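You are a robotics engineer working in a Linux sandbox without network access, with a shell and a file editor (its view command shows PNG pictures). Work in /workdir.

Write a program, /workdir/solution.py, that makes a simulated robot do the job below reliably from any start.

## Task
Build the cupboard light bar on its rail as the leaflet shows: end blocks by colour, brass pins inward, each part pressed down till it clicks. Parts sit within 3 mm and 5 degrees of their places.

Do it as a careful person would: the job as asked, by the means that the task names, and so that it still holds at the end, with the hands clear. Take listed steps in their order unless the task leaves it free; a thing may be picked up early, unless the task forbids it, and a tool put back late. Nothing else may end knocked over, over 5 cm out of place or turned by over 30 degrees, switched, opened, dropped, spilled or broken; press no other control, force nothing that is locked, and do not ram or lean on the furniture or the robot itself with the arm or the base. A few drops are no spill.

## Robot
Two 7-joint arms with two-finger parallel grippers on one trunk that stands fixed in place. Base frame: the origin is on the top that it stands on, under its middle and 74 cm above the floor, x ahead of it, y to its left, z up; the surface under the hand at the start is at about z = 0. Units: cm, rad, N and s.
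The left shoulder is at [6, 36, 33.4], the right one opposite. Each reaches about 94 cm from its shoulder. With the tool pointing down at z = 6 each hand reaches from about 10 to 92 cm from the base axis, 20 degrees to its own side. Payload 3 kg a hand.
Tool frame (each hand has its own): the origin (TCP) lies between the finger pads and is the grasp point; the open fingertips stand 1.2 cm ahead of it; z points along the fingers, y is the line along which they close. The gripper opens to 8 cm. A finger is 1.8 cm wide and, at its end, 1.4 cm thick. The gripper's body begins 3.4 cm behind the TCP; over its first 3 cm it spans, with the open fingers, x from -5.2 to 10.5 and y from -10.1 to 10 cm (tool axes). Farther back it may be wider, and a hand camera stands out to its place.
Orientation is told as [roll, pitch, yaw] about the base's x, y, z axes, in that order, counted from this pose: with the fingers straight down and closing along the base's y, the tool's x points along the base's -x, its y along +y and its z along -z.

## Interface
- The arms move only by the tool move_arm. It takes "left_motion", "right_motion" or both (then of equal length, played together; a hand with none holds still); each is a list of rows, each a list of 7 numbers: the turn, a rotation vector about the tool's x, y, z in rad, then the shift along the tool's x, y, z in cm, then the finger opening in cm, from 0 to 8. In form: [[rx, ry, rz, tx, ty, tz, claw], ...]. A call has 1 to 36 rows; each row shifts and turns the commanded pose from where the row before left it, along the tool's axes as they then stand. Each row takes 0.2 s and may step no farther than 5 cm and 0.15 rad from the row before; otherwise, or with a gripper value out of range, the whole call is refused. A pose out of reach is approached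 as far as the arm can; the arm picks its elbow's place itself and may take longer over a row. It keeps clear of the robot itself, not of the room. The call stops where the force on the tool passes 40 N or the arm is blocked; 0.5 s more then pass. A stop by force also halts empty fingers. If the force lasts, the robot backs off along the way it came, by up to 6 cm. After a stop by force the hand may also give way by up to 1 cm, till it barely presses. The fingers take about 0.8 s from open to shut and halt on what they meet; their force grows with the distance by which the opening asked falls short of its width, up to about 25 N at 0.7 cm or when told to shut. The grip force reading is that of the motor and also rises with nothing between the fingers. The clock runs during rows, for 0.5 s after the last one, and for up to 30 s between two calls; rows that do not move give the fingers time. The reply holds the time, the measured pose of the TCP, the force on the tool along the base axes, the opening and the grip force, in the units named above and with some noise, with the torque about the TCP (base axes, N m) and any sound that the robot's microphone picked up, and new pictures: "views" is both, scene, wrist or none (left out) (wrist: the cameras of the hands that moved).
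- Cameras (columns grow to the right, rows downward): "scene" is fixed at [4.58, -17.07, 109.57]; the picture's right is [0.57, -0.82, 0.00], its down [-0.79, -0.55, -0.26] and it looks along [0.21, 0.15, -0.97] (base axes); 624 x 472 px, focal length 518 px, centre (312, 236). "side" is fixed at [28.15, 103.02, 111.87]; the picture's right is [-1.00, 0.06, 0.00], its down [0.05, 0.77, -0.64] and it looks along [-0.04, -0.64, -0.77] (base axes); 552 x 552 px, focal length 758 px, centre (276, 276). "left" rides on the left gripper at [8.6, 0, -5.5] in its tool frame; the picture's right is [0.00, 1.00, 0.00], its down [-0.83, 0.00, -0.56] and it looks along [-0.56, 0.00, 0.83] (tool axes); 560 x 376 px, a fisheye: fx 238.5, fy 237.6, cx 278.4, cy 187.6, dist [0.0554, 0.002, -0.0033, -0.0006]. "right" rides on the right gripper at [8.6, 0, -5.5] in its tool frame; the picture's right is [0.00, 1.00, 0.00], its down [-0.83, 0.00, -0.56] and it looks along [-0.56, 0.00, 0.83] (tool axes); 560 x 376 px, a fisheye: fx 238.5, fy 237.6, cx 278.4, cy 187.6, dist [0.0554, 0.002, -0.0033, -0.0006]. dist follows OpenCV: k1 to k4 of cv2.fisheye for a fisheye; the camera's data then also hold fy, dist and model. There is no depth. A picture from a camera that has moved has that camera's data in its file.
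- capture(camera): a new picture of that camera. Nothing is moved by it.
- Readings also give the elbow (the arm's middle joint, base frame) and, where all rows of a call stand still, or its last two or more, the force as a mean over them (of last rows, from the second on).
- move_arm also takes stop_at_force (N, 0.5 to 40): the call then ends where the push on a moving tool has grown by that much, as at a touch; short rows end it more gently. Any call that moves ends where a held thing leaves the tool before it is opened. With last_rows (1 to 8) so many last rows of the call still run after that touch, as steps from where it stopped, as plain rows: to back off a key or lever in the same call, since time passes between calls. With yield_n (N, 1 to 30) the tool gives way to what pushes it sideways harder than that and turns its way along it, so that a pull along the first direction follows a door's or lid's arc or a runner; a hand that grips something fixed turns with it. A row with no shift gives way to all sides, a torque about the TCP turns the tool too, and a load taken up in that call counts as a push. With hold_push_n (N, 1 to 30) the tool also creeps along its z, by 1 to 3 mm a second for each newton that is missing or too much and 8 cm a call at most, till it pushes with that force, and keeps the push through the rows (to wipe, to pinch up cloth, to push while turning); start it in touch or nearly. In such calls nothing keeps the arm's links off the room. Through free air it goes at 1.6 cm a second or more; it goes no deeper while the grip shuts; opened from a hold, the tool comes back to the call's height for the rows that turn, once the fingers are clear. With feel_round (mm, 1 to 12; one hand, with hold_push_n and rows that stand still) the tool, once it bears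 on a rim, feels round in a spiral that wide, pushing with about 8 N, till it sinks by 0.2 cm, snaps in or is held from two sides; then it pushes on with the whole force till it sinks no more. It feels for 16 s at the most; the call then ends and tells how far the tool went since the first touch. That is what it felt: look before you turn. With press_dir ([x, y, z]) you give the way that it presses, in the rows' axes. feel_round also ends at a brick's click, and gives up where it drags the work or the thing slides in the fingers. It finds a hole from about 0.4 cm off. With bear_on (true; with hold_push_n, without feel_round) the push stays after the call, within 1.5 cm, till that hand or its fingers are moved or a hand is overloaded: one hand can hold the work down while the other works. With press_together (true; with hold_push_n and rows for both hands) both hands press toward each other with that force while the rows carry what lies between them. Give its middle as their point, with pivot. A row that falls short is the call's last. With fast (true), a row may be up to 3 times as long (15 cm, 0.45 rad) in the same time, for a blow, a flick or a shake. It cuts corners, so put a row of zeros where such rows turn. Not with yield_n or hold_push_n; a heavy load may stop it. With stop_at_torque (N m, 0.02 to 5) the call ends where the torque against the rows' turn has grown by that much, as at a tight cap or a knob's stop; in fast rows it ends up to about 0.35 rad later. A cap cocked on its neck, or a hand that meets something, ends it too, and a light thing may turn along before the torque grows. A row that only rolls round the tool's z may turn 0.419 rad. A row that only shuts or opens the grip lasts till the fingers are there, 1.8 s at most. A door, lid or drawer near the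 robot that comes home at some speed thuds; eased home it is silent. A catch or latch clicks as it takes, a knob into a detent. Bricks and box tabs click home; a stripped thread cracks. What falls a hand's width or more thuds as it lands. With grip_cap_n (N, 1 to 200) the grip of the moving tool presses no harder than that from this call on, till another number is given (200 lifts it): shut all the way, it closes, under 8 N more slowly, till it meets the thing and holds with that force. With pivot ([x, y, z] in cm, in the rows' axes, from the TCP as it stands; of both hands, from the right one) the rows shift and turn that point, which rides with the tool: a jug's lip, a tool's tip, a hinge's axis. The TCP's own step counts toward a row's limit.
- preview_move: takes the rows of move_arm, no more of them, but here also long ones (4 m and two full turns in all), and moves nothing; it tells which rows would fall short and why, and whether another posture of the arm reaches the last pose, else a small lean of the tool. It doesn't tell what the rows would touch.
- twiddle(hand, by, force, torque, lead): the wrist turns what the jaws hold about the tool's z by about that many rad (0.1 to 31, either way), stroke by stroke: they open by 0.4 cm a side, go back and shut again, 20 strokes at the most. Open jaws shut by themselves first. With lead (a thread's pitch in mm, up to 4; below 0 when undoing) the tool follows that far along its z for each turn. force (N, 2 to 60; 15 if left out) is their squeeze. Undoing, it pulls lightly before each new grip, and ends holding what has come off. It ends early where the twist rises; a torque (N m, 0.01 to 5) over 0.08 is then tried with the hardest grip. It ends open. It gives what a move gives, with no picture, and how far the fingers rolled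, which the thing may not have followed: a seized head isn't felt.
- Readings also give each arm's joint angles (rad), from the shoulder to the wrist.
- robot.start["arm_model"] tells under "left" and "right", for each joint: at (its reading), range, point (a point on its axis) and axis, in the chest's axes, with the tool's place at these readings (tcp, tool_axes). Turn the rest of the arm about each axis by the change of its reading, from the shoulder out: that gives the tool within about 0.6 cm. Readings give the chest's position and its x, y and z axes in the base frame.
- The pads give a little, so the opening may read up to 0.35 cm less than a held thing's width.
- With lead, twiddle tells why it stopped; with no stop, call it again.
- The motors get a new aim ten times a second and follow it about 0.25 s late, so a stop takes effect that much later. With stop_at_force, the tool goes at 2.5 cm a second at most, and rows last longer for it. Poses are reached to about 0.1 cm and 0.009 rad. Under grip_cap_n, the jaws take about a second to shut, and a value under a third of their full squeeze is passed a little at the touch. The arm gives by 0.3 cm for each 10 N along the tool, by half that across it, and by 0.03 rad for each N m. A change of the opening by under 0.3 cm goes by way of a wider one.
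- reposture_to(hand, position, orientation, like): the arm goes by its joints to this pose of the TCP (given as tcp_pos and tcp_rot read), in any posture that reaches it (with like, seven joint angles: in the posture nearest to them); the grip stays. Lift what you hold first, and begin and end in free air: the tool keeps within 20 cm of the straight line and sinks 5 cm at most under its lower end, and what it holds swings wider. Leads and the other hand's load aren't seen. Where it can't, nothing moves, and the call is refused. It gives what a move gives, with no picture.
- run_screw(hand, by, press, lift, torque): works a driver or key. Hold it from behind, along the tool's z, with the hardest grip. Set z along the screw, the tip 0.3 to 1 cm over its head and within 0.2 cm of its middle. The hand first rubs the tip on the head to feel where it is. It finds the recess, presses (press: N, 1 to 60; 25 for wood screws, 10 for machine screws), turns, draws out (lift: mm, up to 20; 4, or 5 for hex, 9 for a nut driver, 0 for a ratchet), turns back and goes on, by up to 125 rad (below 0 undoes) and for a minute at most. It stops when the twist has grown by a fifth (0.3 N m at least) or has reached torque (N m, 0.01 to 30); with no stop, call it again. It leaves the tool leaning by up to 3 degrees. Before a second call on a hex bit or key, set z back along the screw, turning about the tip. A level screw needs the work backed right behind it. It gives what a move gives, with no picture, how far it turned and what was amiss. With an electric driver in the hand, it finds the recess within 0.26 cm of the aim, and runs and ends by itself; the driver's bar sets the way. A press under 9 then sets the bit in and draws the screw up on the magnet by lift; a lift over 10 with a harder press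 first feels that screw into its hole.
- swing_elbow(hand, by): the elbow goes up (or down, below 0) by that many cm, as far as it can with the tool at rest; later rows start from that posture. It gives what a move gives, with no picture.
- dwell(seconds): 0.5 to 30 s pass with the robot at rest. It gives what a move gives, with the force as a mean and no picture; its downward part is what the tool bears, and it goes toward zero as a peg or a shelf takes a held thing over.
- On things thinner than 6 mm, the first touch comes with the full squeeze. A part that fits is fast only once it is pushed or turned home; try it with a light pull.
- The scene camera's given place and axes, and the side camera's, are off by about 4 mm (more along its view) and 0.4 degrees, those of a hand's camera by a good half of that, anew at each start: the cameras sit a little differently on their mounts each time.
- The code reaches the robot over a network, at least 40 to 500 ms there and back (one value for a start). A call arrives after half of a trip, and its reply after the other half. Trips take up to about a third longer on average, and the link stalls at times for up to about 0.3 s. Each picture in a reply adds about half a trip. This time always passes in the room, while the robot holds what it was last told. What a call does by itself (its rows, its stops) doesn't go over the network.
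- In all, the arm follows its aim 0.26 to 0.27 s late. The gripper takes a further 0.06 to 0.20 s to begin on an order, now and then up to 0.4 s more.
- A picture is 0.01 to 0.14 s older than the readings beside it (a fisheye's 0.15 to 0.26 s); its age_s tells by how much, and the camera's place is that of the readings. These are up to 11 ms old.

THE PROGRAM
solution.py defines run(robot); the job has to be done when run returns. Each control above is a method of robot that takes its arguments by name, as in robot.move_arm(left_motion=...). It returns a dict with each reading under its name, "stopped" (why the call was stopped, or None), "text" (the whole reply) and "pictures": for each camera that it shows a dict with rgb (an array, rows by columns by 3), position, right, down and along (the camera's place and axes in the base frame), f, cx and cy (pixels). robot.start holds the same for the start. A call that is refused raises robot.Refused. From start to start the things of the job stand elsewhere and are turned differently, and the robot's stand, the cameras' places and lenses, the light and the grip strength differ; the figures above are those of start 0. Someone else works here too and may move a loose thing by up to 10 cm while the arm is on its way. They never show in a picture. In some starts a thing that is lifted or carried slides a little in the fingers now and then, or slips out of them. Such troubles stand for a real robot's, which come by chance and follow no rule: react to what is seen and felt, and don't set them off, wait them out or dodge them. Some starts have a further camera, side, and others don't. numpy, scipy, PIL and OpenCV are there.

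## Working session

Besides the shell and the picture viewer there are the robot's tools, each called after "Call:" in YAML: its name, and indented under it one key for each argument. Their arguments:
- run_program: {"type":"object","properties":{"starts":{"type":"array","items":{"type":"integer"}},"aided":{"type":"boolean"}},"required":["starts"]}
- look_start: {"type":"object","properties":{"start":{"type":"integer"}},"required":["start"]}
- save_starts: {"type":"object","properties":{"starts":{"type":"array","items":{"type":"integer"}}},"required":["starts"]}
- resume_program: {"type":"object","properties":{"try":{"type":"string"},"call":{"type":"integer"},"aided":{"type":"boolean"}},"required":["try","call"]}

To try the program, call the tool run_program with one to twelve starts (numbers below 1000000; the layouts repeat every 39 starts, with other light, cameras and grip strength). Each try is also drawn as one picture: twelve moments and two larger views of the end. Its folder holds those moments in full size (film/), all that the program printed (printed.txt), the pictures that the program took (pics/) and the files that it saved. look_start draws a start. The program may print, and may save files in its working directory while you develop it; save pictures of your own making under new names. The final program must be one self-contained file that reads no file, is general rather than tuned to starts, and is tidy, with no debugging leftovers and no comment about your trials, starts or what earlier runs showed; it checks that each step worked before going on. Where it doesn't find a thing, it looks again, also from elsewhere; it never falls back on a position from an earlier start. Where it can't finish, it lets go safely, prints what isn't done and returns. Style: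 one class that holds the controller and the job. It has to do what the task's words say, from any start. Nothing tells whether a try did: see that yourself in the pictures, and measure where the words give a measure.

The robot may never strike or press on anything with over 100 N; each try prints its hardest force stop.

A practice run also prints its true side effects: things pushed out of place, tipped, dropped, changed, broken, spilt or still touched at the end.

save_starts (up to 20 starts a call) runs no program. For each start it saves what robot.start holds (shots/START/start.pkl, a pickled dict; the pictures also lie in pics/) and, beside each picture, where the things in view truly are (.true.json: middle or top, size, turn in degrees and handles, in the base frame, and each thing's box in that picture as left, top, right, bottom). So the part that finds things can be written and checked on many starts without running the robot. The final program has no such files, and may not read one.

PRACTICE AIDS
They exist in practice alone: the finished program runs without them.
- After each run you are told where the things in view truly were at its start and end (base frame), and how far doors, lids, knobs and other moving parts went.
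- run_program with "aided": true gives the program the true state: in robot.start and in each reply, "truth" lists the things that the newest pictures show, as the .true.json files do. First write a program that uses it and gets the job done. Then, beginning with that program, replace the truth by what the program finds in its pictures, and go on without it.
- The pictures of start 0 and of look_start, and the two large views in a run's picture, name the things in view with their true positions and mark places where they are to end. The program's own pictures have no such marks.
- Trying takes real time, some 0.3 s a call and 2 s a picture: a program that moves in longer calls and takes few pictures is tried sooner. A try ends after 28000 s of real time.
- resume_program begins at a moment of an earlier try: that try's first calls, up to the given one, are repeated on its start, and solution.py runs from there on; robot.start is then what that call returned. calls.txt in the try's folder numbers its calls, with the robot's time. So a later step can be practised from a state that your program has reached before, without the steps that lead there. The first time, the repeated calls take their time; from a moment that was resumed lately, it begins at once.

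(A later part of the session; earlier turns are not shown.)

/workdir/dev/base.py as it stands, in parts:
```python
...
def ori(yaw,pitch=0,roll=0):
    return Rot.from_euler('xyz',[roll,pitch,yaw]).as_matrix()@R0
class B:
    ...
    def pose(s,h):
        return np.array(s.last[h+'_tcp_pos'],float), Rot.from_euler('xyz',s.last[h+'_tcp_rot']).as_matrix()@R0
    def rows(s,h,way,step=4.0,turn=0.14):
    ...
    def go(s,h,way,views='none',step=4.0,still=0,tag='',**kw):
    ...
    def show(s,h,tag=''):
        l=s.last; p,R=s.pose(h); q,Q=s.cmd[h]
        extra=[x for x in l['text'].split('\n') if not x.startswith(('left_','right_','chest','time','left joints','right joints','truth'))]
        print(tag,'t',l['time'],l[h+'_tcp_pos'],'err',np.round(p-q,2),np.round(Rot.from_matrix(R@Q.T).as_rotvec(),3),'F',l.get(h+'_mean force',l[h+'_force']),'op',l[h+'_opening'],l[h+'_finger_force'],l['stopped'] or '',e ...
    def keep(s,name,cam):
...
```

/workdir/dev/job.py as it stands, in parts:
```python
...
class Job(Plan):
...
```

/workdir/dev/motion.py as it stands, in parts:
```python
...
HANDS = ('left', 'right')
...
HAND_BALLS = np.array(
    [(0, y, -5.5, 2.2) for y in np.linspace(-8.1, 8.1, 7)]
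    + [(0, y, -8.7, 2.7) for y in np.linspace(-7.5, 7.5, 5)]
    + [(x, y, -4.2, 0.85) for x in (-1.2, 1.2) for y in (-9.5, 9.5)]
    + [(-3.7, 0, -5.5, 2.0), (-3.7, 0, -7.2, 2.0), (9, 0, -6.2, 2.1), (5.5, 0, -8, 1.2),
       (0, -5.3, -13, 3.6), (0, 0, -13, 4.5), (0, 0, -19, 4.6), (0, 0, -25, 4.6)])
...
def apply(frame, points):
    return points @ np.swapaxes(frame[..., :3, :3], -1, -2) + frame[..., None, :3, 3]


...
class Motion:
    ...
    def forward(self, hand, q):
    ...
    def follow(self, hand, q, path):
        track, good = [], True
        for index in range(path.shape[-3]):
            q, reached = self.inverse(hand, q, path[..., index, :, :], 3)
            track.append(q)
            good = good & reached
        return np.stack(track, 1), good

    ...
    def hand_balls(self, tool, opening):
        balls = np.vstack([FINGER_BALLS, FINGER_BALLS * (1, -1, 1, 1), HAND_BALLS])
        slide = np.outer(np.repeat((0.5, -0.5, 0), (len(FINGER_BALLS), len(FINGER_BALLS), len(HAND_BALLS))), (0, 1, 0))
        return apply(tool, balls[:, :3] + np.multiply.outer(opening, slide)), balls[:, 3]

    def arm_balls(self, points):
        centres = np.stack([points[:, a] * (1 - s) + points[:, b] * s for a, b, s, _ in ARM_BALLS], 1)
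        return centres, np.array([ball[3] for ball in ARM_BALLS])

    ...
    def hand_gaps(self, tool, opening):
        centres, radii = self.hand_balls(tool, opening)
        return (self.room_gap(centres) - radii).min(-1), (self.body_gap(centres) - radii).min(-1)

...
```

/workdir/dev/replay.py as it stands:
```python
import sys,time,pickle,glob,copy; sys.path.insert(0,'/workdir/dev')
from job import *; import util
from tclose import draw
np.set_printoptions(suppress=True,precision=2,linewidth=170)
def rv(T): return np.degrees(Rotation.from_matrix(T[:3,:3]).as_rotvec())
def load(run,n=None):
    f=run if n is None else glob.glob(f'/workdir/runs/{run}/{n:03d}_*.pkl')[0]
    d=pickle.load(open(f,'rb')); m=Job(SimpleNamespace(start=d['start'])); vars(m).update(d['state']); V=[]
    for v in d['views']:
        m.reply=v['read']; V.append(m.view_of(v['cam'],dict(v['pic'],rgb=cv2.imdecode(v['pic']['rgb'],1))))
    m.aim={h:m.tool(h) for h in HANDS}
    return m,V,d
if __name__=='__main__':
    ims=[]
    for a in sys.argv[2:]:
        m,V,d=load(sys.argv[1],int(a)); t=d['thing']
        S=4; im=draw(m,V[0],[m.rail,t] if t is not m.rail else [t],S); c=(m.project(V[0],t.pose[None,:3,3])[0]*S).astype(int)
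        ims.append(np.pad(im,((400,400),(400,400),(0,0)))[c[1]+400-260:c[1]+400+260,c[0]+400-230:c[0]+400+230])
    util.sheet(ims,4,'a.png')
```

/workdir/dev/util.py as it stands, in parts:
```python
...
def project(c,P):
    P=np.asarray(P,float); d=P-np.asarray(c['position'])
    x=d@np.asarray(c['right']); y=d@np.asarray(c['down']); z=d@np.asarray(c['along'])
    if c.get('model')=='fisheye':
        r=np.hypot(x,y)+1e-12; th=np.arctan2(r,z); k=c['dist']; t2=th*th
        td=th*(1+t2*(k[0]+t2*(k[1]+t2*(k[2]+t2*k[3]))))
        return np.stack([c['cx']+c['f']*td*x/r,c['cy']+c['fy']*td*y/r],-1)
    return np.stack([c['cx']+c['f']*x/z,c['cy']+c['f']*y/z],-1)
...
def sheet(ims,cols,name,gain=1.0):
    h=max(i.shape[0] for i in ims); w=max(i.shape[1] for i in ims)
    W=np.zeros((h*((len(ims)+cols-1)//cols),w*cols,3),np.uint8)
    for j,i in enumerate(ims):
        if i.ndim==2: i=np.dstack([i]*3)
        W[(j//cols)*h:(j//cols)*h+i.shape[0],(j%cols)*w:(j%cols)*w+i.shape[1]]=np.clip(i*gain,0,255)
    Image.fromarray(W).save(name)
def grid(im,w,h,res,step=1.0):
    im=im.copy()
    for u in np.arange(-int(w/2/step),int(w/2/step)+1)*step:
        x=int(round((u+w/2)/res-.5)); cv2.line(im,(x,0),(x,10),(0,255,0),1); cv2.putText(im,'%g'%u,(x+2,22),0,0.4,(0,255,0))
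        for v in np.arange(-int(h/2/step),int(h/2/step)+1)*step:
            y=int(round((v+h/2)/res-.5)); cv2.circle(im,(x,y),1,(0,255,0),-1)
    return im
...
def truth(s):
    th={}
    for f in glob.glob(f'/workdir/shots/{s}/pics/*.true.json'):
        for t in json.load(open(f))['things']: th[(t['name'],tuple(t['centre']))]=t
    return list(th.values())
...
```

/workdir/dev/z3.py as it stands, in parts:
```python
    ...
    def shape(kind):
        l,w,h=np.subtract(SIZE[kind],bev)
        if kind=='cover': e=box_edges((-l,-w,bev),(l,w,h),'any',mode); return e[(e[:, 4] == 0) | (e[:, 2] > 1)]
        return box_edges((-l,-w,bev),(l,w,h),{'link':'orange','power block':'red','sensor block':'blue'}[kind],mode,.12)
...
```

```bash
cd /workdir/dev; cat > cal3.py <<'EOF'
from replay import *
import re,collections
d=pickle.load(open('../runs/015_start8/cal.pkl','rb')); m=Job(SimpleNamespace(start=d['start'])); O=d['out']
C=collections.Counter(); S=[]
for o in O:
    g=re.search(r'\(row (\d+): ([^;]*); short by ([\d.]+) cm and ([\d.]+) rad',o['text'])
    if not g: C[o['text'][:60]]+=1; continue
    row,why,cm,rad=int(g[1]),g[2],float(g[3]),float(g[4]); C[(o['hand'],o['mast'],why,row>3)]+=1
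    if row>3 and 'meet' in why:
        P=o['path']; T=P[row-1].copy(); step=P[row-2][:3,3]-T[:3,3]; T[:3,3]+=step/np.linalg.norm(step)*cm
        S.append(dict(o,T=T,why=why,cm=cm,rad=rad,row=row))
for k in C.most_common(): print(k)
print(collections.Counter(s['cm'] for s in S).most_common(12), collections.Counter(s['rad'] for s in S).most_common(5))
for s in S:
    P=s['path']; pts=[s['T0']]+list(P[:s['row']-1])+[s['T']]; path=[]
    for a,b in zip(pts[:3],pts[1:4]):
        r=Rotation.from_matrix(a[:3,:3].T@b[:3,:3]).as_rotvec()
        for t in np.linspace(0,1,9)[1:]:
            T=np.eye(4); T[:3,:3]=a[:3,:3]@Rotation.from_rotvec(r*t).as_matrix(); T[:3,3]=a[:3,3]*(1-t)+b[:3,3]*t; path.append(T)
    path+=[T for T in np.linspace(pts[3],s['T'],6)]; s['pp']=np.array(path)
for h in HANDS:
    ss=[s for s in S if s['hand']==h]
    tr,good=m.follow(h,np.array([s['q0'] for s in ss]),np.array([s['pp'] for s in ss]))
    for s,q,g in zip(ss,tr[:,-1],good): s['q']=q; s['good']=g
pickle.dump(S,open('/tmp/calS.pkl','wb'))
for h,mast in(('right',False),('right',True),('left',False)):
  for why in set(s['why'] for s in S):
    ss=[s for s in S if s['hand']==h and s['mast']==mast and s['why']==why]
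    if ss:
        g=m.hand_gaps(np.array([s['T'] for s in ss]),4)[1]; print(h,mast,why,len(ss),np.percentile(g,[0,5,25,50,75,95,100]),np.mean([s['good'] for s in ss]))
print(m.arms['left'].rest, m.arms['left'].points)
EOF
python cal3.py
```

```text
(('right', False, "the arm would meet the robot's body", True), 298)
(('right', False, 'the arm would meet the other arm', True), 210)
(('left', False, "the arm would meet the robot's body", True), 196)
(('right', True, "the arm would meet the robot's body", True), 141)
(('right', False, 'the arm is stretched', False), 64)
(('left', False, 'joint 4 at its end (1 is at the shoulder)', True), 60)
(('right', False, 'the arm would meet the other arm', False), 59)
(('left', False, "the arm would meet the robot's body", False), 45)
(('left', False, 'joint 4 at its end (1 is at the shoulder)', False), 43)
(('right', True, "the arm would meet the robot's body", False), 33)
(('right', True, 'the arm would meet the other arm', False), 30)
(('right', False, "the arm would meet the robot's body", False), 29)
(('left', False, 'joint 2, 4 at its end (1 is at the shoulder)', True), 21)
('every row is in reach', 15)
(('left', False, 'joint 4, 7 at its end (1 is at the shoulder)', True), 9)
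(('left', False, 'joint 5 at its end (1 is at the shoulder)', False), 7)
(('right', False, 'joint 1, 2 at its end (1 is at the shoulder)', False), 5)
(('left', False, 'joint 4, 7 at its end (1 is at the shoulder)', False), 5)
(('left', False, 'joint 2, 4 at its end (1 is at the shoulder)', False), 5)
(('right', False, 'joint 1, 2 at its end (1 is at the shoulder)', True), 4)
(('right', False, 'joint 5 at its end (1 is at the shoulder)', False), 3)
(('right', True, 'the arm would meet the other arm', True), 3)
(('left', False, 'joint 4, 5 at its end (1 is at the shoulder)', True), 3)
(('right', False, 'joint 2, 5 at its end (1 is at the shoulder)', False), 2)
(('left', False, 'joint 4, 6 at its end (1 is at the shoulder)', True), 2)
(('right', False, 'the arm is stretched', True), 1)
(('right', True, 'joint 6 at its end (1 is at the shoulder)', True), 1)
(('right', True, 'joint 5 at its end (1 is at the shoulder)', False), 1)
(('right', True, 'joint 1, 7 at its end (1 is at the shoulder)', True), 1)
(('left', False, 'joint 2, 7 at its end (1 is at the shoulder)', False), 1)
(('left', False, 'joint 7 at its end (1 is at the shoulder)', True), 1)
(('left', False, "the arm can't take that pose from this posture", False), 1)
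(('left', False, 'joint 6 at its end (1 is at the shoulder)', False), 1)
[(0.5, 293), (0.6, 142), (0.7, 133), (0.4, 118), (0.3, 89), (0.8, 73)] [(0.0, 848)]
right False the arm would meet the other arm 210 [-2.47 -0.53  0.58  1.88  3.83  6.32  9.68] 0.9619047619047619
right False the arm would meet the robot's body 298 [-2.02 -0.25  0.04  0.23  0.53  1.    3.7 ] 0.9228187919463087
right True the arm would meet the other arm 3 [4.68 4.7  4.8  4.91 4.95 4.98 4.99] 1.0
right True the arm would meet the robot's body 141 [-6.53 -4.65 -3.05 -2.06 -0.96  1.76  4.81] 0.8723404255319149
left False the arm would meet the robot's body 196 [-1.66 -1.12 -0.38  0.02  0.41  4.8   9.48] 0.336734693877551
[-0.53 -0.82  0.    2.22  0.    1.74 -0.53] [[ 6.   36.   33.4 ]
 [ 6.   36.   33.4 ]
 [-0.87 37.58 64.21]
 [ 6.7  34.83 66.03]
 [42.22 22.46 54.76]
 [42.22 22.46 54.76]
 [50.55 19.62 44.06]]
```

```bash
cd /workdir/dev; cat > cal4.py <<'EOF'
from replay import *
import matplotlib; matplotlib.use('Agg'); import matplotlib.pyplot as plt
d=pickle.load(open('../runs/015_start8/cal.pkl','rb')); m=Job(SimpleNamespace(start=d['start'])); S=pickle.load(open('/tmp/calS.pkl','rb'))
fig,ax=plt.subplots(2,3,figsize=(18,11))
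for k,why in enumerate(('body','other')):
    ss=[s for s in S if s['hand']=='right' and not s['mast'] and why in s['why'] and s['good']]
    T=np.array([s['T'] for s in ss]); q=np.array([s['q'] for s in ss])
    c,r=m.hand_balls(T,4); ca,ra=m.arm_balls(m.forward('right',q)[1]); c=np.concatenate([c,ca[:,4:]],1); r=np.r_[r,ra[4:]]
    g=np.hypot(np.hypot(c[...,0]-6,c[...,1]-36),np.maximum(0,c[...,2]-33.4))-r
    if why=='body': g=np.where(c[...,2]-r<14,g,99)
    else: g=np.where(c[...,2]+r>14,g,99)
    i=g.argmin(1); n=np.arange(len(i)); P=c[n,i]; G=g[n,i]
    sc=ax[k,0].scatter(G,P[:,2],c=i,cmap='nipy_spectral'); plt.colorbar(sc,ax=ax[k,0])
    ax[k,1].scatter(np.degrees(np.arctan2(P[:,1]-36,P[:,0]-6)),G,c=i,cmap='nipy_spectral')
    ax[k,2].scatter(i,G,c=P[:,2]); ax[k,2].grid()
plt.tight_layout(); plt.savefig('a.png',dpi=80); print(len(r)); print(np.c_[np.arange(8,8+len(HAND_BALLS)),HAND_BALLS])
EOF
python cal4.py
```

```text
Traceback (most recent call last):
  File "/workdir/dev/cal4.py", line 2, in <module>
    import matplotlib; matplotlib.use('Agg'); import matplotlib.pyplot as plt
    ^^^^^^^^^^^^^^^^^
ModuleNotFoundError: No module named 'matplotlib'
```

```bash
cd /workdir/dev; cat > cal4.py <<'EOF'
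from replay import *
d=pickle.load(open('../runs/015_start8/cal.pkl','rb')); m=Job(SimpleNamespace(start=d['start'])); S=pickle.load(open('/tmp/calS.pkl','rb'))
for k,why in enumerate(('body','other')):
    ss=[s for s in S if s['hand']=='right' and not s['mast'] and why in s['why'] and s['good']]
    T=np.array([s['T'] for s in ss]); q=np.array([s['q'] for s in ss])
    c,r=m.hand_balls(T,4); ca,ra=m.arm_balls(m.forward('right',q)[1]); c=np.concatenate([c,ca[:,4:]],1); r=np.r_[r,ra[4:]]
    g=np.hypot(np.hypot(c[...,0]-6,c[...,1]-36),np.maximum(0,c[...,2]-33.4))-r
    if why=='body': g=np.where(c[...,2]-r<14,g,99)
    else: g=np.where(c[...,2]+r>14,g,99)
    i=g.argmin(1); n=np.arange(len(i)); P=c[n,i]; G=g[n,i]; az=np.degrees(np.arctan2(P[:,1]-36,P[:,0]-6))
    print(why)
    for j in np.unique(i): print('  ball',j,HAND_BALLS[j-8] if 8<=j<8+len(HAND_BALLS) else '',(i==j).sum(),np.percentile(G[i==j],[0,25,50,75,100]))
    for lo in range(0,50,3):
        w=(P[:,2]>=lo)&(P[:,2]<lo+3)
        if w.any(): print('  z',lo,w.sum(),np.percentile(G[w],[0,25,50,75,100]))
    for lo in range(-150,60,20):
        w=(az>=lo)&(az<lo+20)
        if w.any(): print('  az',lo,w.sum(),np.percentile(G[w],[0,25,50,75,100]))
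EOF
python cal4.py
```

```text
body
  ball 0  1 [10.76 10.76 10.76 10.76 10.76]
  ball 1  7 [ 9.89 10.45 10.77 10.9  10.94]
  ball 3  2 [11.9  12.05 12.21 12.36 12.51]
  ball 4  1 [10.53 10.53 10.53 10.53 10.53]
  ball 5  3 [10.52 10.53 10.55 10.59 10.62]
  ball 7  1 [14.96 14.96 14.96 14.96 14.96]
  ball 8 [ 0.  -8.1 -5.5  2.2] 1 [10.13 10.13 10.13 10.13 10.13]
  ball 14 [ 0.   8.1 -5.5  2.2] 1 [10.48 10.48 10.48 10.48 10.48]
  ball 15 [ 0.  -7.5 -8.7  2.7] 11 [ 9.79 10.   10.13 10.39 10.86]
  ball 19 [ 0.   7.5 -8.7  2.7] 18 [ 9.69  9.93 10.06 10.55 11.06]
  ball 20 [-1.2  -9.5  -4.2   0.85] 34 [ 9.71 10.14 10.24 10.33 13.  ]
  ball 21 [-1.2   9.5  -4.2   0.85] 30 [ 9.79  9.97 10.09 10.29 13.82]
  ball 22 [ 1.2  -9.5  -4.2   0.85] 22 [ 9.87 10.05 10.12 10.2  10.35]
  ball 23 [ 1.2   9.5  -4.2   0.85] 45 [ 9.5   9.97 10.07 10.23 10.43]
  ball 24 [-3.7  0.  -5.5  2. ] 19 [10.12 10.49 10.69 10.71 11.06]
  ball 25 [-3.7  0.  -7.2  2. ] 1 [10.42 10.42 10.42 10.42 10.42]
  ball 26 [ 9.   0.  -6.2  2.1] 50 [ 9.51  9.98 10.18 10.39 10.63]
  ball 28 [  0.   -5.3 -13.    3.6] 21 [ 9.69 10.22 10.56 10.76 11.  ]
  ball 29 [  0.    0.  -13.    4.5] 4 [ 9.85 10.4  11.09 11.76 12.24]
  ball 30 [  0.    0.  -19.    4.6] 3 [9.74 9.76 9.77 9.85 9.92]
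  z 0 2 [ 9.89  9.95 10.02 10.09 10.15]
  z 3 20 [ 9.71 10.12 10.23 10.35 10.63]
  z 6 96 [ 9.5  10.05 10.18 10.46 11.06]
  z 9 83 [ 9.56  9.99 10.16 10.39 13.82]
  z 12 57 [ 9.55 10.1  10.28 10.73 14.96]
  z 15 15 [ 9.51  9.93 10.18 10.41 10.89]
  z 18 2 [9.74 9.75 9.76 9.76 9.77]
  az -130 1 [9.79 9.79 9.79 9.79 9.79]
  az -110 4 [ 9.87 10.04 10.41 11.5  13.82]
  az -90 42 [ 9.73  9.96 10.05 10.37 13.  ]
  az -70 52 [ 9.77 10.1  10.2  10.44 12.51]
  az -50 81 [ 9.69 10.12 10.23 10.48 14.96]
  az -30 51 [ 9.55 10.04 10.3  10.56 10.87]
  az -10 34 [ 9.51  9.96 10.13 10.38 12.24]
  az 10 10 [ 9.5   9.8  10.   10.13 10.73]
other
  ball 1  1 [7.8 7.8 7.8 7.8 7.8]
  ball 8 [ 0.  -8.1 -5.5  2.2] 4 [10.66 10.77 10.81 10.98 11.47]
  ball 14 [ 0.   8.1 -5.5  2.2] 5 [10.54 11.17 11.18 11.21 11.78]
  ball 15 [ 0.  -7.5 -8.7  2.7] 15 [ 8.68 10.55 10.98 11.85 15.65]
  ball 19 [ 0.   7.5 -8.7  2.7] 26 [ 9.12 10.98 11.77 12.59 16.62]
  ball 20 [-1.2  -9.5  -4.2   0.85] 19 [ 6.72  8.54 10.54 11.98 13.44]
  ball 21 [-1.2   9.5  -4.2   0.85] 7 [10.09 10.98 11.55 13.11 14.87]
  ball 22 [ 1.2  -9.5  -4.2   0.85] 2 [ 9.29  9.67 10.04 10.42 10.79]
  ball 23 [ 1.2   9.5  -4.2   0.85] 17 [ 5.53  7.69  8.86 10.66 12.29]
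  ball 24 [-3.7  0.  -5.5  2. ] 17 [ 8.82 10.66 12.44 13.76 14.63]
  ball 25 [-3.7  0.  -7.2  2. ] 1 [13.72 13.72 13.72 13.72 13.72]
  ball 26 [ 9.   0.  -6.2  2.1] 26 [ 6.08  8.39  9.9  11.12 15.03]
  ball 28 [  0.   -5.3 -13.    3.6] 10 [10.51 11.44 12.17 13.16 13.66]
  ball 29 [  0.    0.  -13.    4.5] 3 [14.9  14.97 15.04 15.74 16.44]
  ball 30 [  0.    0.  -19.    4.6] 10 [11.11 11.36 12.83 13.47 14.36]
  ball 31 [  0.    0.  -25.    4.6] 25 [ 6.28  9.76 12.07 13.43 14.46]
  ball 34  14 [10.36 12.57 13.38 15.55 16.77]
  z 9 5 [10.35 10.88 11.03 11.51 11.91]
  z 12 38 [ 9.97 10.83 11.36 12.47 16.44]
  z 15 33 [ 6.72  8.64 10.47 11.32 14.87]
  z 18 30 [ 6.08  9.92 11.85 13.45 16.62]
  z 21 41 [ 5.53  8.66 11.19 12.37 14.62]
  z 24 25 [ 8.38  9.81 11.22 12.65 16.77]
  z 27 12 [ 9.09 10.98 12.86 13.11 15.18]
  z 30 11 [ 9.23 12.61 13.84 14.41 16.  ]
  z 33 1 [13.43 13.43 13.43 13.43 13.43]
  z 36 6 [12.53 13.15 13.73 14.24 14.36]
  az -110 2 [10.56 11.48 12.39 13.3  14.21]
  az -90 23 [ 6.28 10.46 11.3  12.14 14.37]
  az -70 26 [ 5.53 10.82 12.61 13.28 14.46]
  az -50 47 [ 6.08  9.78 11.15 12.45 16.77]
  az -30 57 [ 6.72 10.36 12.05 13.25 16.62]
  az -10 35 [ 7.11  9.17 10.86 11.61 14.9 ]
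  az 10 11 [ 9.29 10.74 11.44 14.47 15.65]
  az 30 1 [11.19 11.19 11.19 11.19 11.19]
```

```bash
cd /workdir/dev; cat > cal5.py <<'EOF'
from replay import *
from scipy.optimize import least_squares
d=pickle.load(open('../runs/015_start8/cal.pkl','rb')); m=Job(SimpleNamespace(start=d['start'])); S=pickle.load(open('/tmp/calS.pkl','rb'))
ss=[s for s in S if s['hand']=='right' and not s['mast'] and 'other' in s['why'] and s['good']]
T=np.array([s['T'] for s in ss]); q=np.array([s['q'] for s in ss]); pts=m.forward('right',q)[1]
def seg(P,a,b):
    t=np.clip(((P-a)@(b-a))/((b-a)@(b-a)),0,1); return np.linalg.norm(P-a-t[...,None]*(b-a),axis=-1)
s=np.linspace(0,1,13)[:,None]
def parts(x):
    a,b=x[:3],x[3:6]
    hand=apply(T,np.array([x[6],-x[7],x[8]])*(1-s)+np.array([x[6],x[7],x[8]])*s)
    l7=apply(T,np.array([0,0,x[10]])*(1-s)+np.array([0,0,x[11]])*s)
    cam=apply(T,np.array([[x[13],0,-6]]))
    fore=pts[:,None,3]*(1-s)+pts[:,None,4]*s
    l6=pts[:,None,6]*(1-s)+pts[:,None,4]*s
    fing=apply(T,np.array([[0,0,-1.]]))
    return np.array([seg(P,a,b).min(1)-r for P,r in((hand,x[9]),(l7,x[12]),(cam,x[14]),(fore,x[15]),(l6,x[16]),(fing,x[17]))])
x0=np.array([6,36,18,6,33,34, 0,7,-7,14, -12,-20,15, 9,11, 16,16,11.])
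r=least_squares(lambda x:np.r_[parts(x).min(0),(x-x0)*.02],x0,loss='soft_l1',f_scale=.3); x=r.x
print(x); e=parts(x); print(np.percentile(e.min(0),[0,5,25,50,75,95,100]),np.bincount(e.argmin(0)))
for k in range(6): print(k,np.sort(e.min(0)[e.argmin(0)==k]).round(1))
# non-violations
sb=[s for s in S if s['hand']=='right' and not s['mast'] and 'body' in s['why'] and s['good']]
T=np.array([s['T'] for s in sb]); q=np.array([s['q'] for s in sb]); pts=m.forward('right',q)[1]; print(np.percentile(parts(x).min(0),[0,5,25,50]))
EOF
python cal5.py
```

```text
[ 11.    37.77   6.53   8.86  28.5   36.08   0.54   9.47  -7.59   7.66 -11.52 -22.25  11.84  17.17   1.86  15.92  13.1    6.  ]
[-5.67 -2.43 -0.83 -0.    0.67  1.5   2.88] [52 56  7 70 17]
0 [-5.7 -4.3 -2.7 -1.9 -1.8 -1.6 -1.6 -1.4 -1.3 -1.2 -1.2 -1.2 -1.1 -0.8 -0.7 -0.7 -0.6 -0.5 -0.4 -0.4 -0.4 -0.3 -0.2 -0.2 -0.2 -0.1  0.   0.1  0.2  0.2  0.3  0.3  0.4
  0.6  0.6  0.6  0.6  0.7  0.9  1.   1.   1.   1.1  1.1  1.2  1.2  1.3  1.3  1.4  1.8  1.8  2. ]
1 [-3.2 -2.9 -2.4 -2.3 -1.8 -1.6 -1.5 -0.8 -0.7 -0.6 -0.6 -0.4 -0.4 -0.3 -0.3 -0.3 -0.3 -0.2 -0.1 -0.1 -0.1 -0.1 -0.1 -0.1 -0.1 -0.1 -0.  -0.  -0.   0.   0.   0.1  0.1
  0.1  0.1  0.2  0.2  0.2  0.3  0.3  0.3  0.3  0.3  0.3  0.5  0.5  0.5  0.5  0.5  0.6  0.7  0.7  0.8  0.9  0.9  1.1]
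2 [-0.3 -0.3 -0.1 -0.   0.   0.2  1.2]
3 [-4.  -4.  -3.5 -2.9 -2.3 -2.1 -2.  -1.9 -1.8 -1.7 -1.6 -1.6 -1.4 -1.4 -1.3 -1.2 -1.2 -1.2 -1.2 -1.  -0.9 -0.9 -0.9 -0.8 -0.8 -0.8 -0.6 -0.5 -0.5 -0.2 -0.1 -0.1 -0.1
  0.   0.   0.   0.1  0.1  0.2  0.2  0.2  0.3  0.4  0.4  0.4  0.5  0.6  0.6  0.8  0.8  0.8  0.8  0.9  0.9  0.9  0.9  1.   1.1  1.1  1.2  1.2  1.2  1.2  1.3  1.5  1.5
  1.6  1.6  1.8  2.1]
4 [-2.5 -2.2 -2.1 -1.7 -1.4 -1.  -0.3 -0.2 -0.   0.6  1.   1.2  1.4  1.5  2.   2.3  2.9]
5 []
[-6.18 -2.7  -0.52  0.91]
```

```bash
cd /workdir/dev; cat > cal6.py <<'EOF'
from replay import *
from scipy.optimize import least_squares
d=pickle.load(open('../runs/015_start8/cal.pkl','rb')); m=Job(SimpleNamespace(start=d['start'])); S=pickle.load(open('/tmp/calS.pkl','rb'))
S=[s for s in S if s['hand']=='right' and not s['mast'] and s['good']]
oth=np.array(['other' in s['why'] for s in S])
T=np.array([s['T'] for s in S]); q=np.array([s['q'] for s in S]); tool,pts,axes=m.forward('right',q)
c,r=m.hand_balls(T,4); c=c[:,8:]; r=r[8:]
def seg(P,a,b):
    t=np.clip(((P-a)@(b-a))/((b-a)@(b-a)),0,1); return np.linalg.norm(P-a-t[...,None]*(b-a),axis=-1)
s=np.linspace(0,1,9)[:,None]
N=3
def parts(x):
    e=x[7*N:]
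    fore=pts[:,None,3]*(1-s)+pts[:,None,4]*s+axes[:,None,5]*e[3]
    l6=pts[:,None,6]*(1-s)+pts[:,None,4]*s+axes[:,None,5]*e[4]
    out=[]
    for k in range(N):
        a,b,R=x[7*k:7*k+3],x[7*k+3:7*k+6],x[7*k+6]
        g=seg(c,a,b)-r-R
        out+=[g[:,:-3].min(1),g[:,-3:].min(1)-e[0],seg(fore,a,b).min(1)-R-e[1],seg(l6,a,b).min(1)-R-e[2]]
    return np.array(out)
rng=np.random.default_rng(0); best=None
for t in range(10):
    x0=np.array([6,36,16,6,36,33,9, 3,31,33,9,41,33,9, 6,36,33,-1,37.6,64,9, 0,6,6,0,0.]); xs=x0+rng.normal(size=len(x0))*2
    def f(x):
        g=parts(x).min(0); return np.r_[np.where(oth,g,np.minimum(g,0)),(x-x0)*.05]
    R=least_squares(f,xs,loss='soft_l1',f_scale=.3,max_nfev=60)
    if best is None or R.cost<best.cost: best=R
    print(R.cost,end=' ')
x=best.x; print(); print(x[:7*N].reshape(N,7),x[7*N:]); e=parts(x); print(np.percentile(e.min(0)[oth],[0,5,25,50,75,95,100]),np.bincount(e.argmin(0)[oth]),np.percentile(e.min(0)[~oth],[0,5,25]))
EOF
python cal6.py
```

```text
18.308803921280102 36.814477304929234 18.3214459951048 18.375873157160918 18.148813414300434 18.37989764509466 29.991119190313295 42.24587963076292 37.58010098014469 74.70968621829915 
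[[ 6.3  35.84  9.88 -4.75 39.34 30.04  9.91]
 [ 9.05 28.55 34.51 10.48 30.1  35.76  7.18]
 [ 4.   35.82 33.83 -1.   37.6  64.    6.83]] [-0.45  4.34  6.34  4.5  -1.78]
[-1.67 -0.76 -0.18  0.07  0.44  0.97  2.  ] [45  0  0  1 18 65 68  5] [-1.63 -0.31  0.05]
```

```bash
cd /workdir; awk '$2>98 && $2<116' runs/014_start14/calls.txt | cut -c1-200; cd dev; python - <<'EOF'
import util
for t in util.truth(14): print(t['name'],t['centre'],t['yaw'])
print(t)
EOF
cat > zview.py <<'EOF'
from replay import *
run,n,x,y=sys.argv[1],int(sys.argv[2]),float(sys.argv[3]),float(sys.argv[4])
m,V,d=load(run,n); ims=[]
for v in sorted(V,key=lambda v:np.hypot(v.frame[0,3]-x,v.frame[1,3]-y))[:8]:
    c=m.project(v,np.array([[x,y,1.]]))[0].astype(int)
    im=np.pad(v.rgb,((60,60),(60,60),(0,0)))[c[1]:c[1]+120,c[0]:c[0]+120]
    if im.shape[:2]==(120,120): ims.append(cv2.resize(im,None,fx=3,fy=3,interpolation=cv2.INTER_CUBIC))
util.sheet(ims,4,'a.png',1.3)
EOF
python zview.py 014_start14 3 36.6 2.1
```

```text
51 98.7 s move_arm
52 99.5 s reposture_to
53 101.3 s move_arm
54 102.2 s reposture_to
55 103.4 s move_arm
56 104.6 s move_arm
57 105.8 s move_arm
58 107.2 s move_arm
59 108.0 s reposture_to
60 109.1 s move_arm
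61 112.3 s reposture_to
62 114.2 s move_arm
63 114.3 s capture
64 114.5 s capture
65 114.7 s capture
light rail [29.3, 18.5, 0.6] -89.0
lamp module [18.0, 35.1, 1.1] 70.0
lamp module [38.9, 22.8, 1.1] -89.0
lamp module [17.6, 17.9, 1.1] -60.0
lamp module [36.5, 2.3, 1.1] -88.0
power block [36.8, 44.4, 1.1] -120.0
sensor block [40.4, -8.9, 1.1] 17.0
link piece [20.9, 47.5, 0.7] 3.0
link piece [51.5, 41.5, 0.7] -6.0
link piece [18.2, 9.2, 0.7] -81.0
link piece [16.6, -12.0, 0.7] -149.0
link piece [48.5, 46.1, 0.7] -120.0
opal cover [38.3, 32.8, 1.2] 168.0
opal cover [42.3, 44.7, 1.2] 90.0
opal cover [41.3, 11.0, 1.2] 179.0
opal cover [44.8, 1.8, 1.2] -117.0
{'name': 'opal cover', 'centre': [44.8, 1.8, 1.2], 'size': [6.9, 3.6, 2.3], 'yaw': -117.0, 'tilt': 0, 'foot_top_z': [0.0, 2.3], 'box': [20, 128, 56, 167]}
```

View /workdir/dev/a.png

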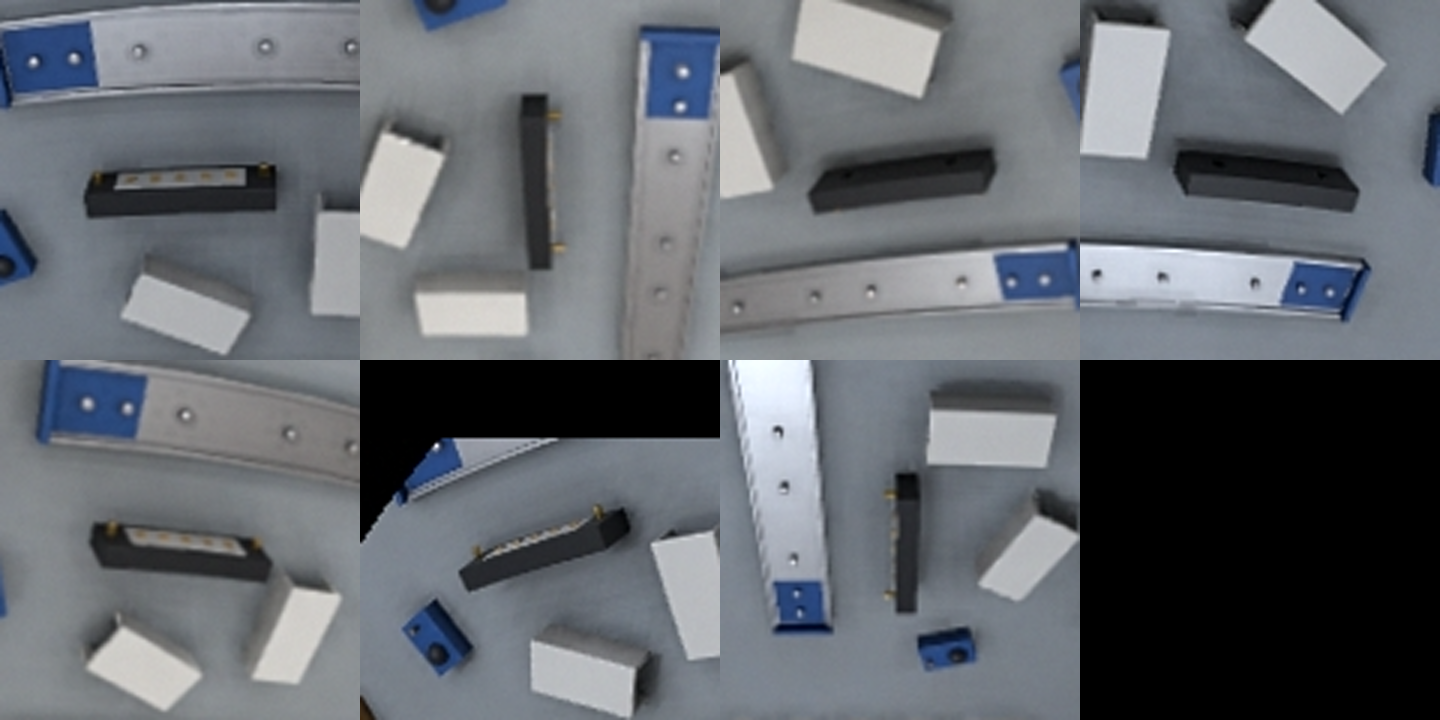

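```bash
cd /workdir/dev; cat base.py > ../solution.py; cat >> ../solution.py <<'EOF'
def run(robot):
    b=B(robot); h='right'
    def rp(p,yaw=0,pitch=0):
        b.last=robot.reposture_to(hand=h,position=list(map(float,p)),orientation=[0,float(pitch),float(yaw)],like=[1,.4,0,2.3,0,.4,1]); b.cmd[h]=b.pose(h)
    def tr(name,near):
        b.last=dict(b.last,truth=robot.capture(camera=h)['truth']); t=b.truth(name,near); print('   ',name,t['centre'],t['yaw'],t['tilt']); return t
    R=ori(0)
    rp((34,2,30)); b.go(h,[((34.3,2,8),R,0)],still=3); t=tr('lamp module',(36.6,2)); x,y=t['centre'][:2]
    b.go(h,[((x-2.6,y,3.4),R,0)],step=1,stop_at_force=5,tag='down')
    b.go(h,[((x+0.6,y,3.4),R,0)],step=0.3,stop_at_force=5,tag='push')
    b.go(h,[((x-1,y,9),R,0)],step=1); tr('lamp module',(37,2))
    for name,near,top,F,pitch,d in (('lamp module',(38.9,22.8),1.45,4,0,(3,0)),('lamp module',(41.9,22.8),1.45,4,0.6,(-3,0)),('link piece',(18.2,9.2),1.4,3,0,(3,0)),('link piece',(21.2,9.2),1.4,3,0.6,(0,-3)),('opal cover',(41.3,11),2.3,3,0,(-3,0))):
        R=ori(0,pitch); off=R@np.array([0,0,1.2]); low=1.2*np.cos(pitch)+.9*np.sin(pitch)
        b.go(h,[((*near,10),R,0)]); t=tr(name,near); x,y=t['centre'][:2]
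        x-=off[0]+.9*np.cos(pitch)*(pitch>0)
        b.go(h,[((x,y,top+low+.8),R,0)],step=1)
        b.go(h,[((x,y,top+low-.6),R,0)],step=.1,stop_at_force=F,tag='touch')
        p=b.cmd[h][0]; b.go(h,[(p,R,0)],still=2,tag='rest')
        b.go(h,[(p+(*d,0),R,0)],step=.3,tag='drag',hold_push_n=5,**({'press_dir':(-R[2]).tolist()} if 0 else {})) if 0 else b.go(h,[(p+(*d,-.15),R,0)],step=.3,tag='drag')
        b.go(h,[(b.cmd[h][0]+(0,0,7),R,0)],step=1); tr(name,(x+d[0],y+d[1]))
EOF
```

```text
(no output)
```

Call:
resume_program:
  try: "014_start14"
  call: 62
  aided: true

```text
start 14: the program ran to its end; ended at 191 s after 47 calls; force stops 0; side effects: none; picture: runs/016_start14/film.png
truly, at the start (base frame, cm): light rail middle [29.3, 18.5, 0.6], turned -89.0 degrees; lamp module middle [18.0, 35.1, 1.1], turned 70.0 degrees; lamp module middle [38.9, 22.8, 1.1], turned -89.0 degrees; lamp module middle [17.6, 17.9, 1.1], turned -60.0 degrees; lamp module middle [36.5, 2.3, 1.1], turned -88.0 degrees; power block middle [36.8, 44.4, 1.1], turned -120.0 degrees; sensor block middle [40.4, -8.9, 1.1], turned 17.0 degrees; link piece middle [20.9, 47.5, 0.7], turned 3.0 degrees; link piece middle [51.5, 41.5, 0.7], turned -6.0 degrees; link piece middle [18.2, 9.2, 0.7], turned -81.0 degrees; link piece middle [16.6, -12.0, 0.7], turned -149.0 degrees; link piece middle [48.5, 46.1, 0.7], turned -120.0 degrees; opal cover middle [38.3, 32.8, 1.2], turned 168.0 degrees; opal cover middle [42.3, 44.7, 1.2], turned 90.0 degrees; opal cover middle [41.3, 11.0, 1.2], turned 179.0 degrees; opal cover middle [44.8, 1.8, 1.2], turned -117.0 degrees
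truly, at the end (base frame, cm): light rail middle [29.3, 18.5, 0.6], turned -89.0 degrees; lamp module middle [18.0, 35.1, 1.1], turned 70.0 degrees; lamp module middle [38.2, 22.8, 1.1], turned -89.0 degrees; lamp module middle [17.6, 17.9, 1.1], turned -60.0 degrees; lamp module middle [37.9, 2.1, 1.4], turned -90.0 degrees; power block middle [36.8, 44.4, 1.1], turned -120.0 degrees; sensor block middle [40.4, -8.9, 1.1], turned 17.0 degrees; link piece middle [20.9, 47.5, 0.7], turned 3.0 degrees; link piece middle [51.5, 41.5, 0.7], turned -6.0 degrees; link piece middle [19.4, 7.0, 0.7], turned -82.0 degrees; link piece middle [16.6, -12.0, 0.7], turned -149.0 degrees; link piece middle [48.5, 46.1, 0.7], turned -120.0 degrees; opal cover middle [38.3, 32.8, 1.2], turned 168.0 degrees; opal cover middle [42.3, 44.7, 1.2], turned 90.0 degrees; opal cover middle [40.6, 11.0, 1.2], turned 179.0 degrees; opal cover middle [44.8, 1.8, 1.2], turned -117.0 degrees
err [ 0.01 -0.01  0.01] [0.002 0.    0.002] F [0.12, 0.16, 0.29] op 0.0 24.0  
drag t 163.3 [21.21, 9.1, 2.65] err [-0.01 -0.05  0.2 ] [ 0.002  0.001 -0.   ] F [0.0, -0.5, 3.8] op 0.0 23.7  
 t 165.4 [21.12, 9.01, 9.57] err [-0.1  -0.14  0.12] [0.002 0.    0.002] F [-0.3, 0.4, -0.1] op 0.0 24.3  
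    link piece [19.3, 9.2, 0.7] -81.0 0
 t 167.1 [21.14, 9.17, 10.04] err [-0.06 -0.03  0.04] [-0.003 -0.001  0.004] F [-0.3, 0.2, 0.2] op 0.0 24.5  
    link piece [19.3, 9.2, 0.7] -81.0 0
 t 169.3 [19.23, 9.17, 3.72] err [-0.   -0.03  0.02] [-0.003 -0.     0.002] F [-0.3, 0.2, 0.1] op 0.0 24.2  
touch t 172.2 [19.18, 9.19, 2.92] err [-0.05 -0.01  0.62] [-0.002 -0.002  0.002] F [0.4, -0.3, 0.3] op 0.0 24.3 stopped in row 11 (right hand): the force on the tool changed by as much as was asked; the commanded pose now lies on the row's line, as far along as the tool got ["stopped in row 11 (right hand): the force on the tool changed by as much as was asked; the commanded pose now lies on the row's line, as far along as the tool got"]
rest t 173.4 [19.17, 9.19, 2.92] err [-0.01  0.    0.  ] [-0.002 -0.002  0.002] F [0.22, 0.39, 0.24] op 0.0 24.5  
drag t 176.2 [19.24, 6.06, 2.91] err [ 0.06 -0.13  0.14] [ 0.007  0.    -0.   ] F [-0.2, 1.2, 3.6] op 0.0 24.3  
 t 178.3 [19.28, 6.03, 9.81] err [ 0.1  -0.16  0.04] [0.006 0.    0.   ] F [0.4, -0.6, -0.9] op 0.0 24.5  
    link piece [19.4, 7.0, 0.7] -82.0 0
 t 180.3 [41.21, 11.0, 9.82] err [-0.09  0.   -0.18] [0.002 0.007 0.002] F [-0.5, -0.2, -0.1] op 0.0 24.6  
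    opal cover [41.3, 11.0, 1.2] 179.0 0
 t 182.2 [41.34, 10.97, 4.3] err [ 0.04 -0.03  0.  ] [ 0.002  0.006 -0.   ] F [-0.2, 0.4, -1.0] op 0.0 23.4  
touch t 184.8 [41.39, 10.89, 3.54] err [ 0.09 -0.11  0.64] [ 0.002  0.004 -0.   ] F [-0.8, -0.7, 0.9] op 0.0 23.8 stopped in row 10 (right hand): the force on the tool changed by as much as was asked; the commanded pose now lies on the row's line, as far along as the tool got ["stopped in row 10 (right hand): the force on the tool changed by as much as was asked; the commanded pose now lies on the row's line, as far along as the tool got"]
rest t 186.0 [41.36, 10.83, 3.55] err [-0.03 -0.06  0.01] [ 0.003 -0.005  0.   ] F [-0.07, -0.12, 0.26] op 0.0 24.3  
drag t 188.8 [38.33, 10.95, 3.55] err [-0.06  0.06  0.16] [ 0.003 -0.005  0.002] F [0.1, -0.5, 0.4] op 0.0 24.5  
 t 190.9 [38.38, 10.75, 10.5] err [-0.01 -0.14  0.11] [ 0.003 -0.005  0.002] F [0.2, 0.7, -0.6] op 0.0 23.9  
    opal cover [40.6, 11.0, 1.2] 179.0 0
```

```bash
cd /workdir; cut -c1-150 runs/016_start14/printed.txt | grep -v "^ t \|^rest" | head -24
```

```text
    lamp module [36.0, 2.3, 1.4] -104.0 90
down t 121.5 [33.45, 2.31, 3.24] err [ 0.05  0.01 -0.16] [ 0.002  0.002 -0.004] F [-0.4, 0.1, 0.1] op 0.0 24.3  
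push t 124.3 [36.67, 2.26, 3.42] err [ 0.07 -0.04  0.02] [ 0.002  0.002 -0.004] F [-0.6, 0.8, -0.6] op 0.0 24.7  
    lamp module [37.9, 2.1, 1.4] -90.0 90
    lamp module [38.9, 22.8, 1.1] -89.0 0
touch t 133.7 [38.88, 22.95, 2.64] err [-0.02  0.15  0.59] [ 0.     0.002 -0.004] F [-0.8, 0.0, 0.3] op 0.0 24.2 stopped in row 13 (right hand): the f
drag t 137.7 [41.77, 22.93, 2.62] err [-0.11 -0.02  0.13] [0.002 0.002 0.005] F [-2.2, 0.1, 4.7] op 0.0 24.2  
    lamp module [40.7, 22.9, 1.1] -89.0 0
    lamp module [40.7, 22.9, 1.1] -89.0 0
touch t 146.7 [40.64, 22.85, 2.94] err [ 0.01 -0.05  0.59] [-0.002 -0.     0.003] F [0.5, -0.5, 1.3] op 0.0 23.8 stopped in row 12 (right hand): the f
drag t 150.8 [37.73, 22.73, 2.91] err [ 0.09 -0.12  0.12] [ 0.    -0.003  0.004] F [2.0, 0.5, 6.0] op 0.0 24.1  
    lamp module [38.2, 22.8, 1.1] -89.0 0
    link piece [18.2, 9.2, 0.7] -81.0 0
touch t 159.3 [18.22, 9.15, 2.6] err [ 0.02 -0.05  0.6 ] [0.002 0.    0.002] F [-0.3, 0.2, -0.4] op 0.0 24.4 stopped in row 9 (right hand): the force 
drag t 163.3 [21.21, 9.1, 2.65] err [-0.01 -0.05  0.2 ] [ 0.002  0.001 -0.   ] F [0.0, -0.5, 3.8] op 0.0 23.7  
    link piece [19.3, 9.2, 0.7] -81.0 0
    link piece [19.3, 9.2, 0.7] -81.0 0
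touch t 172.2 [19.18, 9.19, 2.92] err [-0.05 -0.01  0.62] [-0.002 -0.002  0.002] F [0.4, -0.3, 0.3] op 0.0 24.3 stopped in row 11 (right hand): the fo
drag t 176.2 [19.24, 6.06, 2.91] err [ 0.06 -0.13  0.14] [ 0.007  0.    -0.   ] F [-0.2, 1.2, 3.6] op 0.0 24.3  
    link piece [19.4, 7.0, 0.7] -82.0 0
    opal cover [41.3, 11.0, 1.2] 179.0 0
touch t 184.8 [41.39, 10.89, 3.54] err [ 0.09 -0.11  0.64] [ 0.002  0.004 -0.   ] F [-0.8, -0.7, 0.9] op 0.0 23.8 stopped in row 10 (right hand): the 
drag t 188.8 [38.33, 10.95, 3.55] err [-0.06  0.06  0.16] [ 0.003 -0.005  0.002] F [0.1, -0.5, 0.4] op 0.0 24.5  
    opal cover [40.6, 11.0, 1.2] 179.0 0
```

```bash
cd /workdir/dev; cp -r . /tmp/dev_v2; cat > cal7.py <<'EOF'
from replay import *
from scipy.optimize import least_squares
d=pickle.load(open('../runs/015_start8/cal.pkl','rb')); m=Job(SimpleNamespace(start=d['start'])); S=pickle.load(open('/tmp/calS.pkl','rb'))
S=[s for s in S if s['hand']=='right' and not s['mast'] and s['good']]
oth=np.array(['other' in s['why'] for s in S])
T=np.array([s['T'] for s in S]); q=np.array([s['q'] for s in S]); tool,pts,axes=m.forward('right',q)
c,r=m.hand_balls(T,4); c=c[:,8:]; r=r[8:]
_,op,oa=m.forward('left',m.arms['left'].rest[None]); print(oa[0,1], axes[0,5], pts[0])
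def gaps(x):
    arm=np.stack([pts[:,3]*(1-s)+pts[:,4]*s+axes[:,5]*o for s,o in((.55,x[0]),(.78,x[1]),(1,x[2]),(1,x[3]))],1); ra=x[4:8]
    C=np.concatenate([c,arm],1); R=np.r_[r,ra]
    rho=np.hypot(C[...,0]-6,C[...,1]-36); z=C[...,2]
    base=np.hypot(rho,np.maximum(0,z-x[8]))-x[9]
    col=np.hypot(rho,np.maximum(0,z-33.4))-x[10]
    sh=np.linalg.norm(C-(op[0,1]-x[11]*oa[0,1]*np.sign(oa[0,1,1])+(0,0,x[13])),axis=-1)-x[12]
    return np.stack([base,col,sh],-1)-R[:,None]
x0=np.array([0,6,7,0,6,4.5,5,6, 13,10.2,7, 7,7.2,0])
R=least_squares(lambda x:np.r_[gaps(x).min((1,2)),(x-x0)*.1],x0,loss='soft_l1',f_scale=.3); x=R.x; print(x)
g=gaps(x); G=g.min((1,2)); print(np.percentile(G[oth],[0,5,25,50,75,95,100]),np.percentile(G[~oth],[0,5,25,50,75,95,100]))
i=g.reshape(len(g),-1).argmin(1)
for b in range(3):
    for j in np.unique(i[i%3==b]//3): w=i==3*j+b; print(b,j,HAND_BALLS[j] if j<len(r) else '',w.sum(),np.percentile(G[w],[0,50,100]))
EOF
python cal7.py
```

```text
[-0.5   0.86  0.  ] [-0.43 -0.66 -0.62] [[  6.02 -36.    33.4 ]
 [  6.02 -36.    33.4 ]
 [ 12.61 -10.72  51.2 ]
 [ 14.45  -6.42  44.41]
 [ 25.17  22.02  19.55]
 [ 25.17  22.02  19.55]
 [ 24.79  31.62   9.56]]
[ 0.    3.73  6.03  0.    6.    4.74  3.49  6.   11.93 10.23  6.55  6.12  8.42  1.67]
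[-2.04 -1.12 -0.29 -0.01  0.42  1.05  1.49] [-1.46 -0.52 -0.21 -0.04  0.21  0.69  3.58]
0 7 [ 0.  -7.5 -8.7  2.7] 16 [-0.44  0.19  0.7 ]
0 11 [ 0.   7.5 -8.7  2.7] 15 [-0.55 -0.17  1.2 ]
0 12 [-1.2  -9.5  -4.2   0.85] 51 [-1.61 -0.03  2.99]
0 13 [-1.2   9.5  -4.2   0.85] 34 [-0.89 -0.08  3.58]
0 14 [ 1.2  -9.5  -4.2   0.85] 24 [-0.37 -0.07  0.13]
0 15 [ 1.2   9.5  -4.2   0.85] 58 [-2.04 -0.14  3.56]
0 16 [-3.7  0.  -5.5  2. ] 18 [-0.09  0.46  0.83]
0 17 [-3.7  0.  -7.2  2. ] 1 [0.18 0.18 0.18]
0 18 [ 9.   0.  -6.2  2.1] 70 [-1.5   0.04  2.64]
0 20 [  0.   -5.3 -13.    3.6] 13 [-0.11  0.1   1.25]
0 22 [  0.    0.  -19.    4.6] 1 [0.35 0.35 0.35]
0 26  4 [-0.37  0.69  1.49]
1 15 [ 1.2   9.5  -4.2   0.85] 1 [-1.02 -1.02 -1.02]
1 18 [ 9.   0.  -6.2  2.1] 3 [0.56 2.77 2.85]
1 23 [  0.    0.  -25.    4.6] 4 [-0.58 -0.33  0.07]
1 26  1 [0.02 0.02 0.02]
2 11 [ 0.   7.5 -8.7  2.7] 2 [0.63 0.77 0.9 ]
2 18 [ 9.   0.  -6.2  2.1] 6 [-1.74  0.29  1.1 ]
2 20 [  0.   -5.3 -13.    3.6] 10 [-1.69  0.51  1.07]
2 21 [  0.    0.  -13.    4.5] 3 [-0.44 -0.35 -0.16]
2 22 [  0.    0.  -19.    4.6] 13 [-0.93  0.72  1.13]
2 23 [  0.    0.  -25.    4.6] 61 [-1.67 -0.11  1.  ]
2 25  8 [-0.23 -0.01  0.54]
2 26  60 [-1.15 -0.06  1.21]
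```

```bash
cd /workdir/dev; cat base.py > ../solution.py; cat >> ../solution.py <<'EOF'
def run(robot):
    b=B(robot); h='right'; b.show=lambda *a:None
    def rp(p,yaw=0,pitch=0):
        b.last=robot.reposture_to(hand=h,position=list(map(float,p)),orientation=[0,float(pitch),float(yaw)],like=[1,.4,0,2.3,0,.4,1]); b.cmd[h]=b.pose(h)
    def tr(name,near):
        b.last=dict(b.last,truth=robot.capture(camera=h)['truth']); t=b.truth(name,near); print('   ',name,t['centre'],t['yaw'],t['tilt']); return t
    rp((34,2,30)); b.go(h,[((34.3,2,9),ori(0),4)],still=3); t=tr('lamp module',(36.6,2))
    def turn(t,roll,lift,depth=.8):
        x,y=t['centre'][:2]; yaw=np.radians(t['yaw']); side=t['tilt']>45
        if abs(yaw)>1.9: yaw-=np.pi*np.sign(yaw)
        R=ori(yaw); top,w=(2.8,1.4) if side else (1.4,2.8); z=top-depth+1.2
        b.go(h,[((x,y,9),R,w+1.2)],still=2); b.go(h,[((x,y,z),R,w+1.2)],step=1,stop_at_force=8); b.go(h,[((x,y,z),R,0)],still=2)
        op=b.last[h+'_opening']
        low=z*np.cos(roll)+w/2*abs(np.sin(roll)); R2=ori(0,0,roll)
        b.go(h,[((x,y,8),R,0),((21,-1,8),ori(0),0),((21,-1,8),R2,0)],step=1.5)
        b.go(h,[((21,-1,low+lift),R2,0)],step=.4,stop_at_force=4); print('roll',roll,'lift',lift,'op',op,b.last['stopped'],b.last[h+'_tcp_pos'])
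        p=b.cmd[h][0]; b.go(h,[(p,R2,w+.9)],still=2); b.go(h,[(p+(0,0,6),R2,w+.9),((21,-1,10),ori(0),4)],step=1); print(b.last.get('heard'))
        return tr('lamp module',(21,-1))
    t=turn(t,.6,.2)
    for roll,lift in ((.68,.8),(.6,.2),(.64,.5),(.75,1.6)):
        if t['tilt']<45: t=turn(t,1.25,5.5)
        if t['tilt']<45: t=turn(t,1.4,6.5)
        if t['tilt']>45: t=turn(t,roll,lift)
EOF
```

```text
(no output)
```

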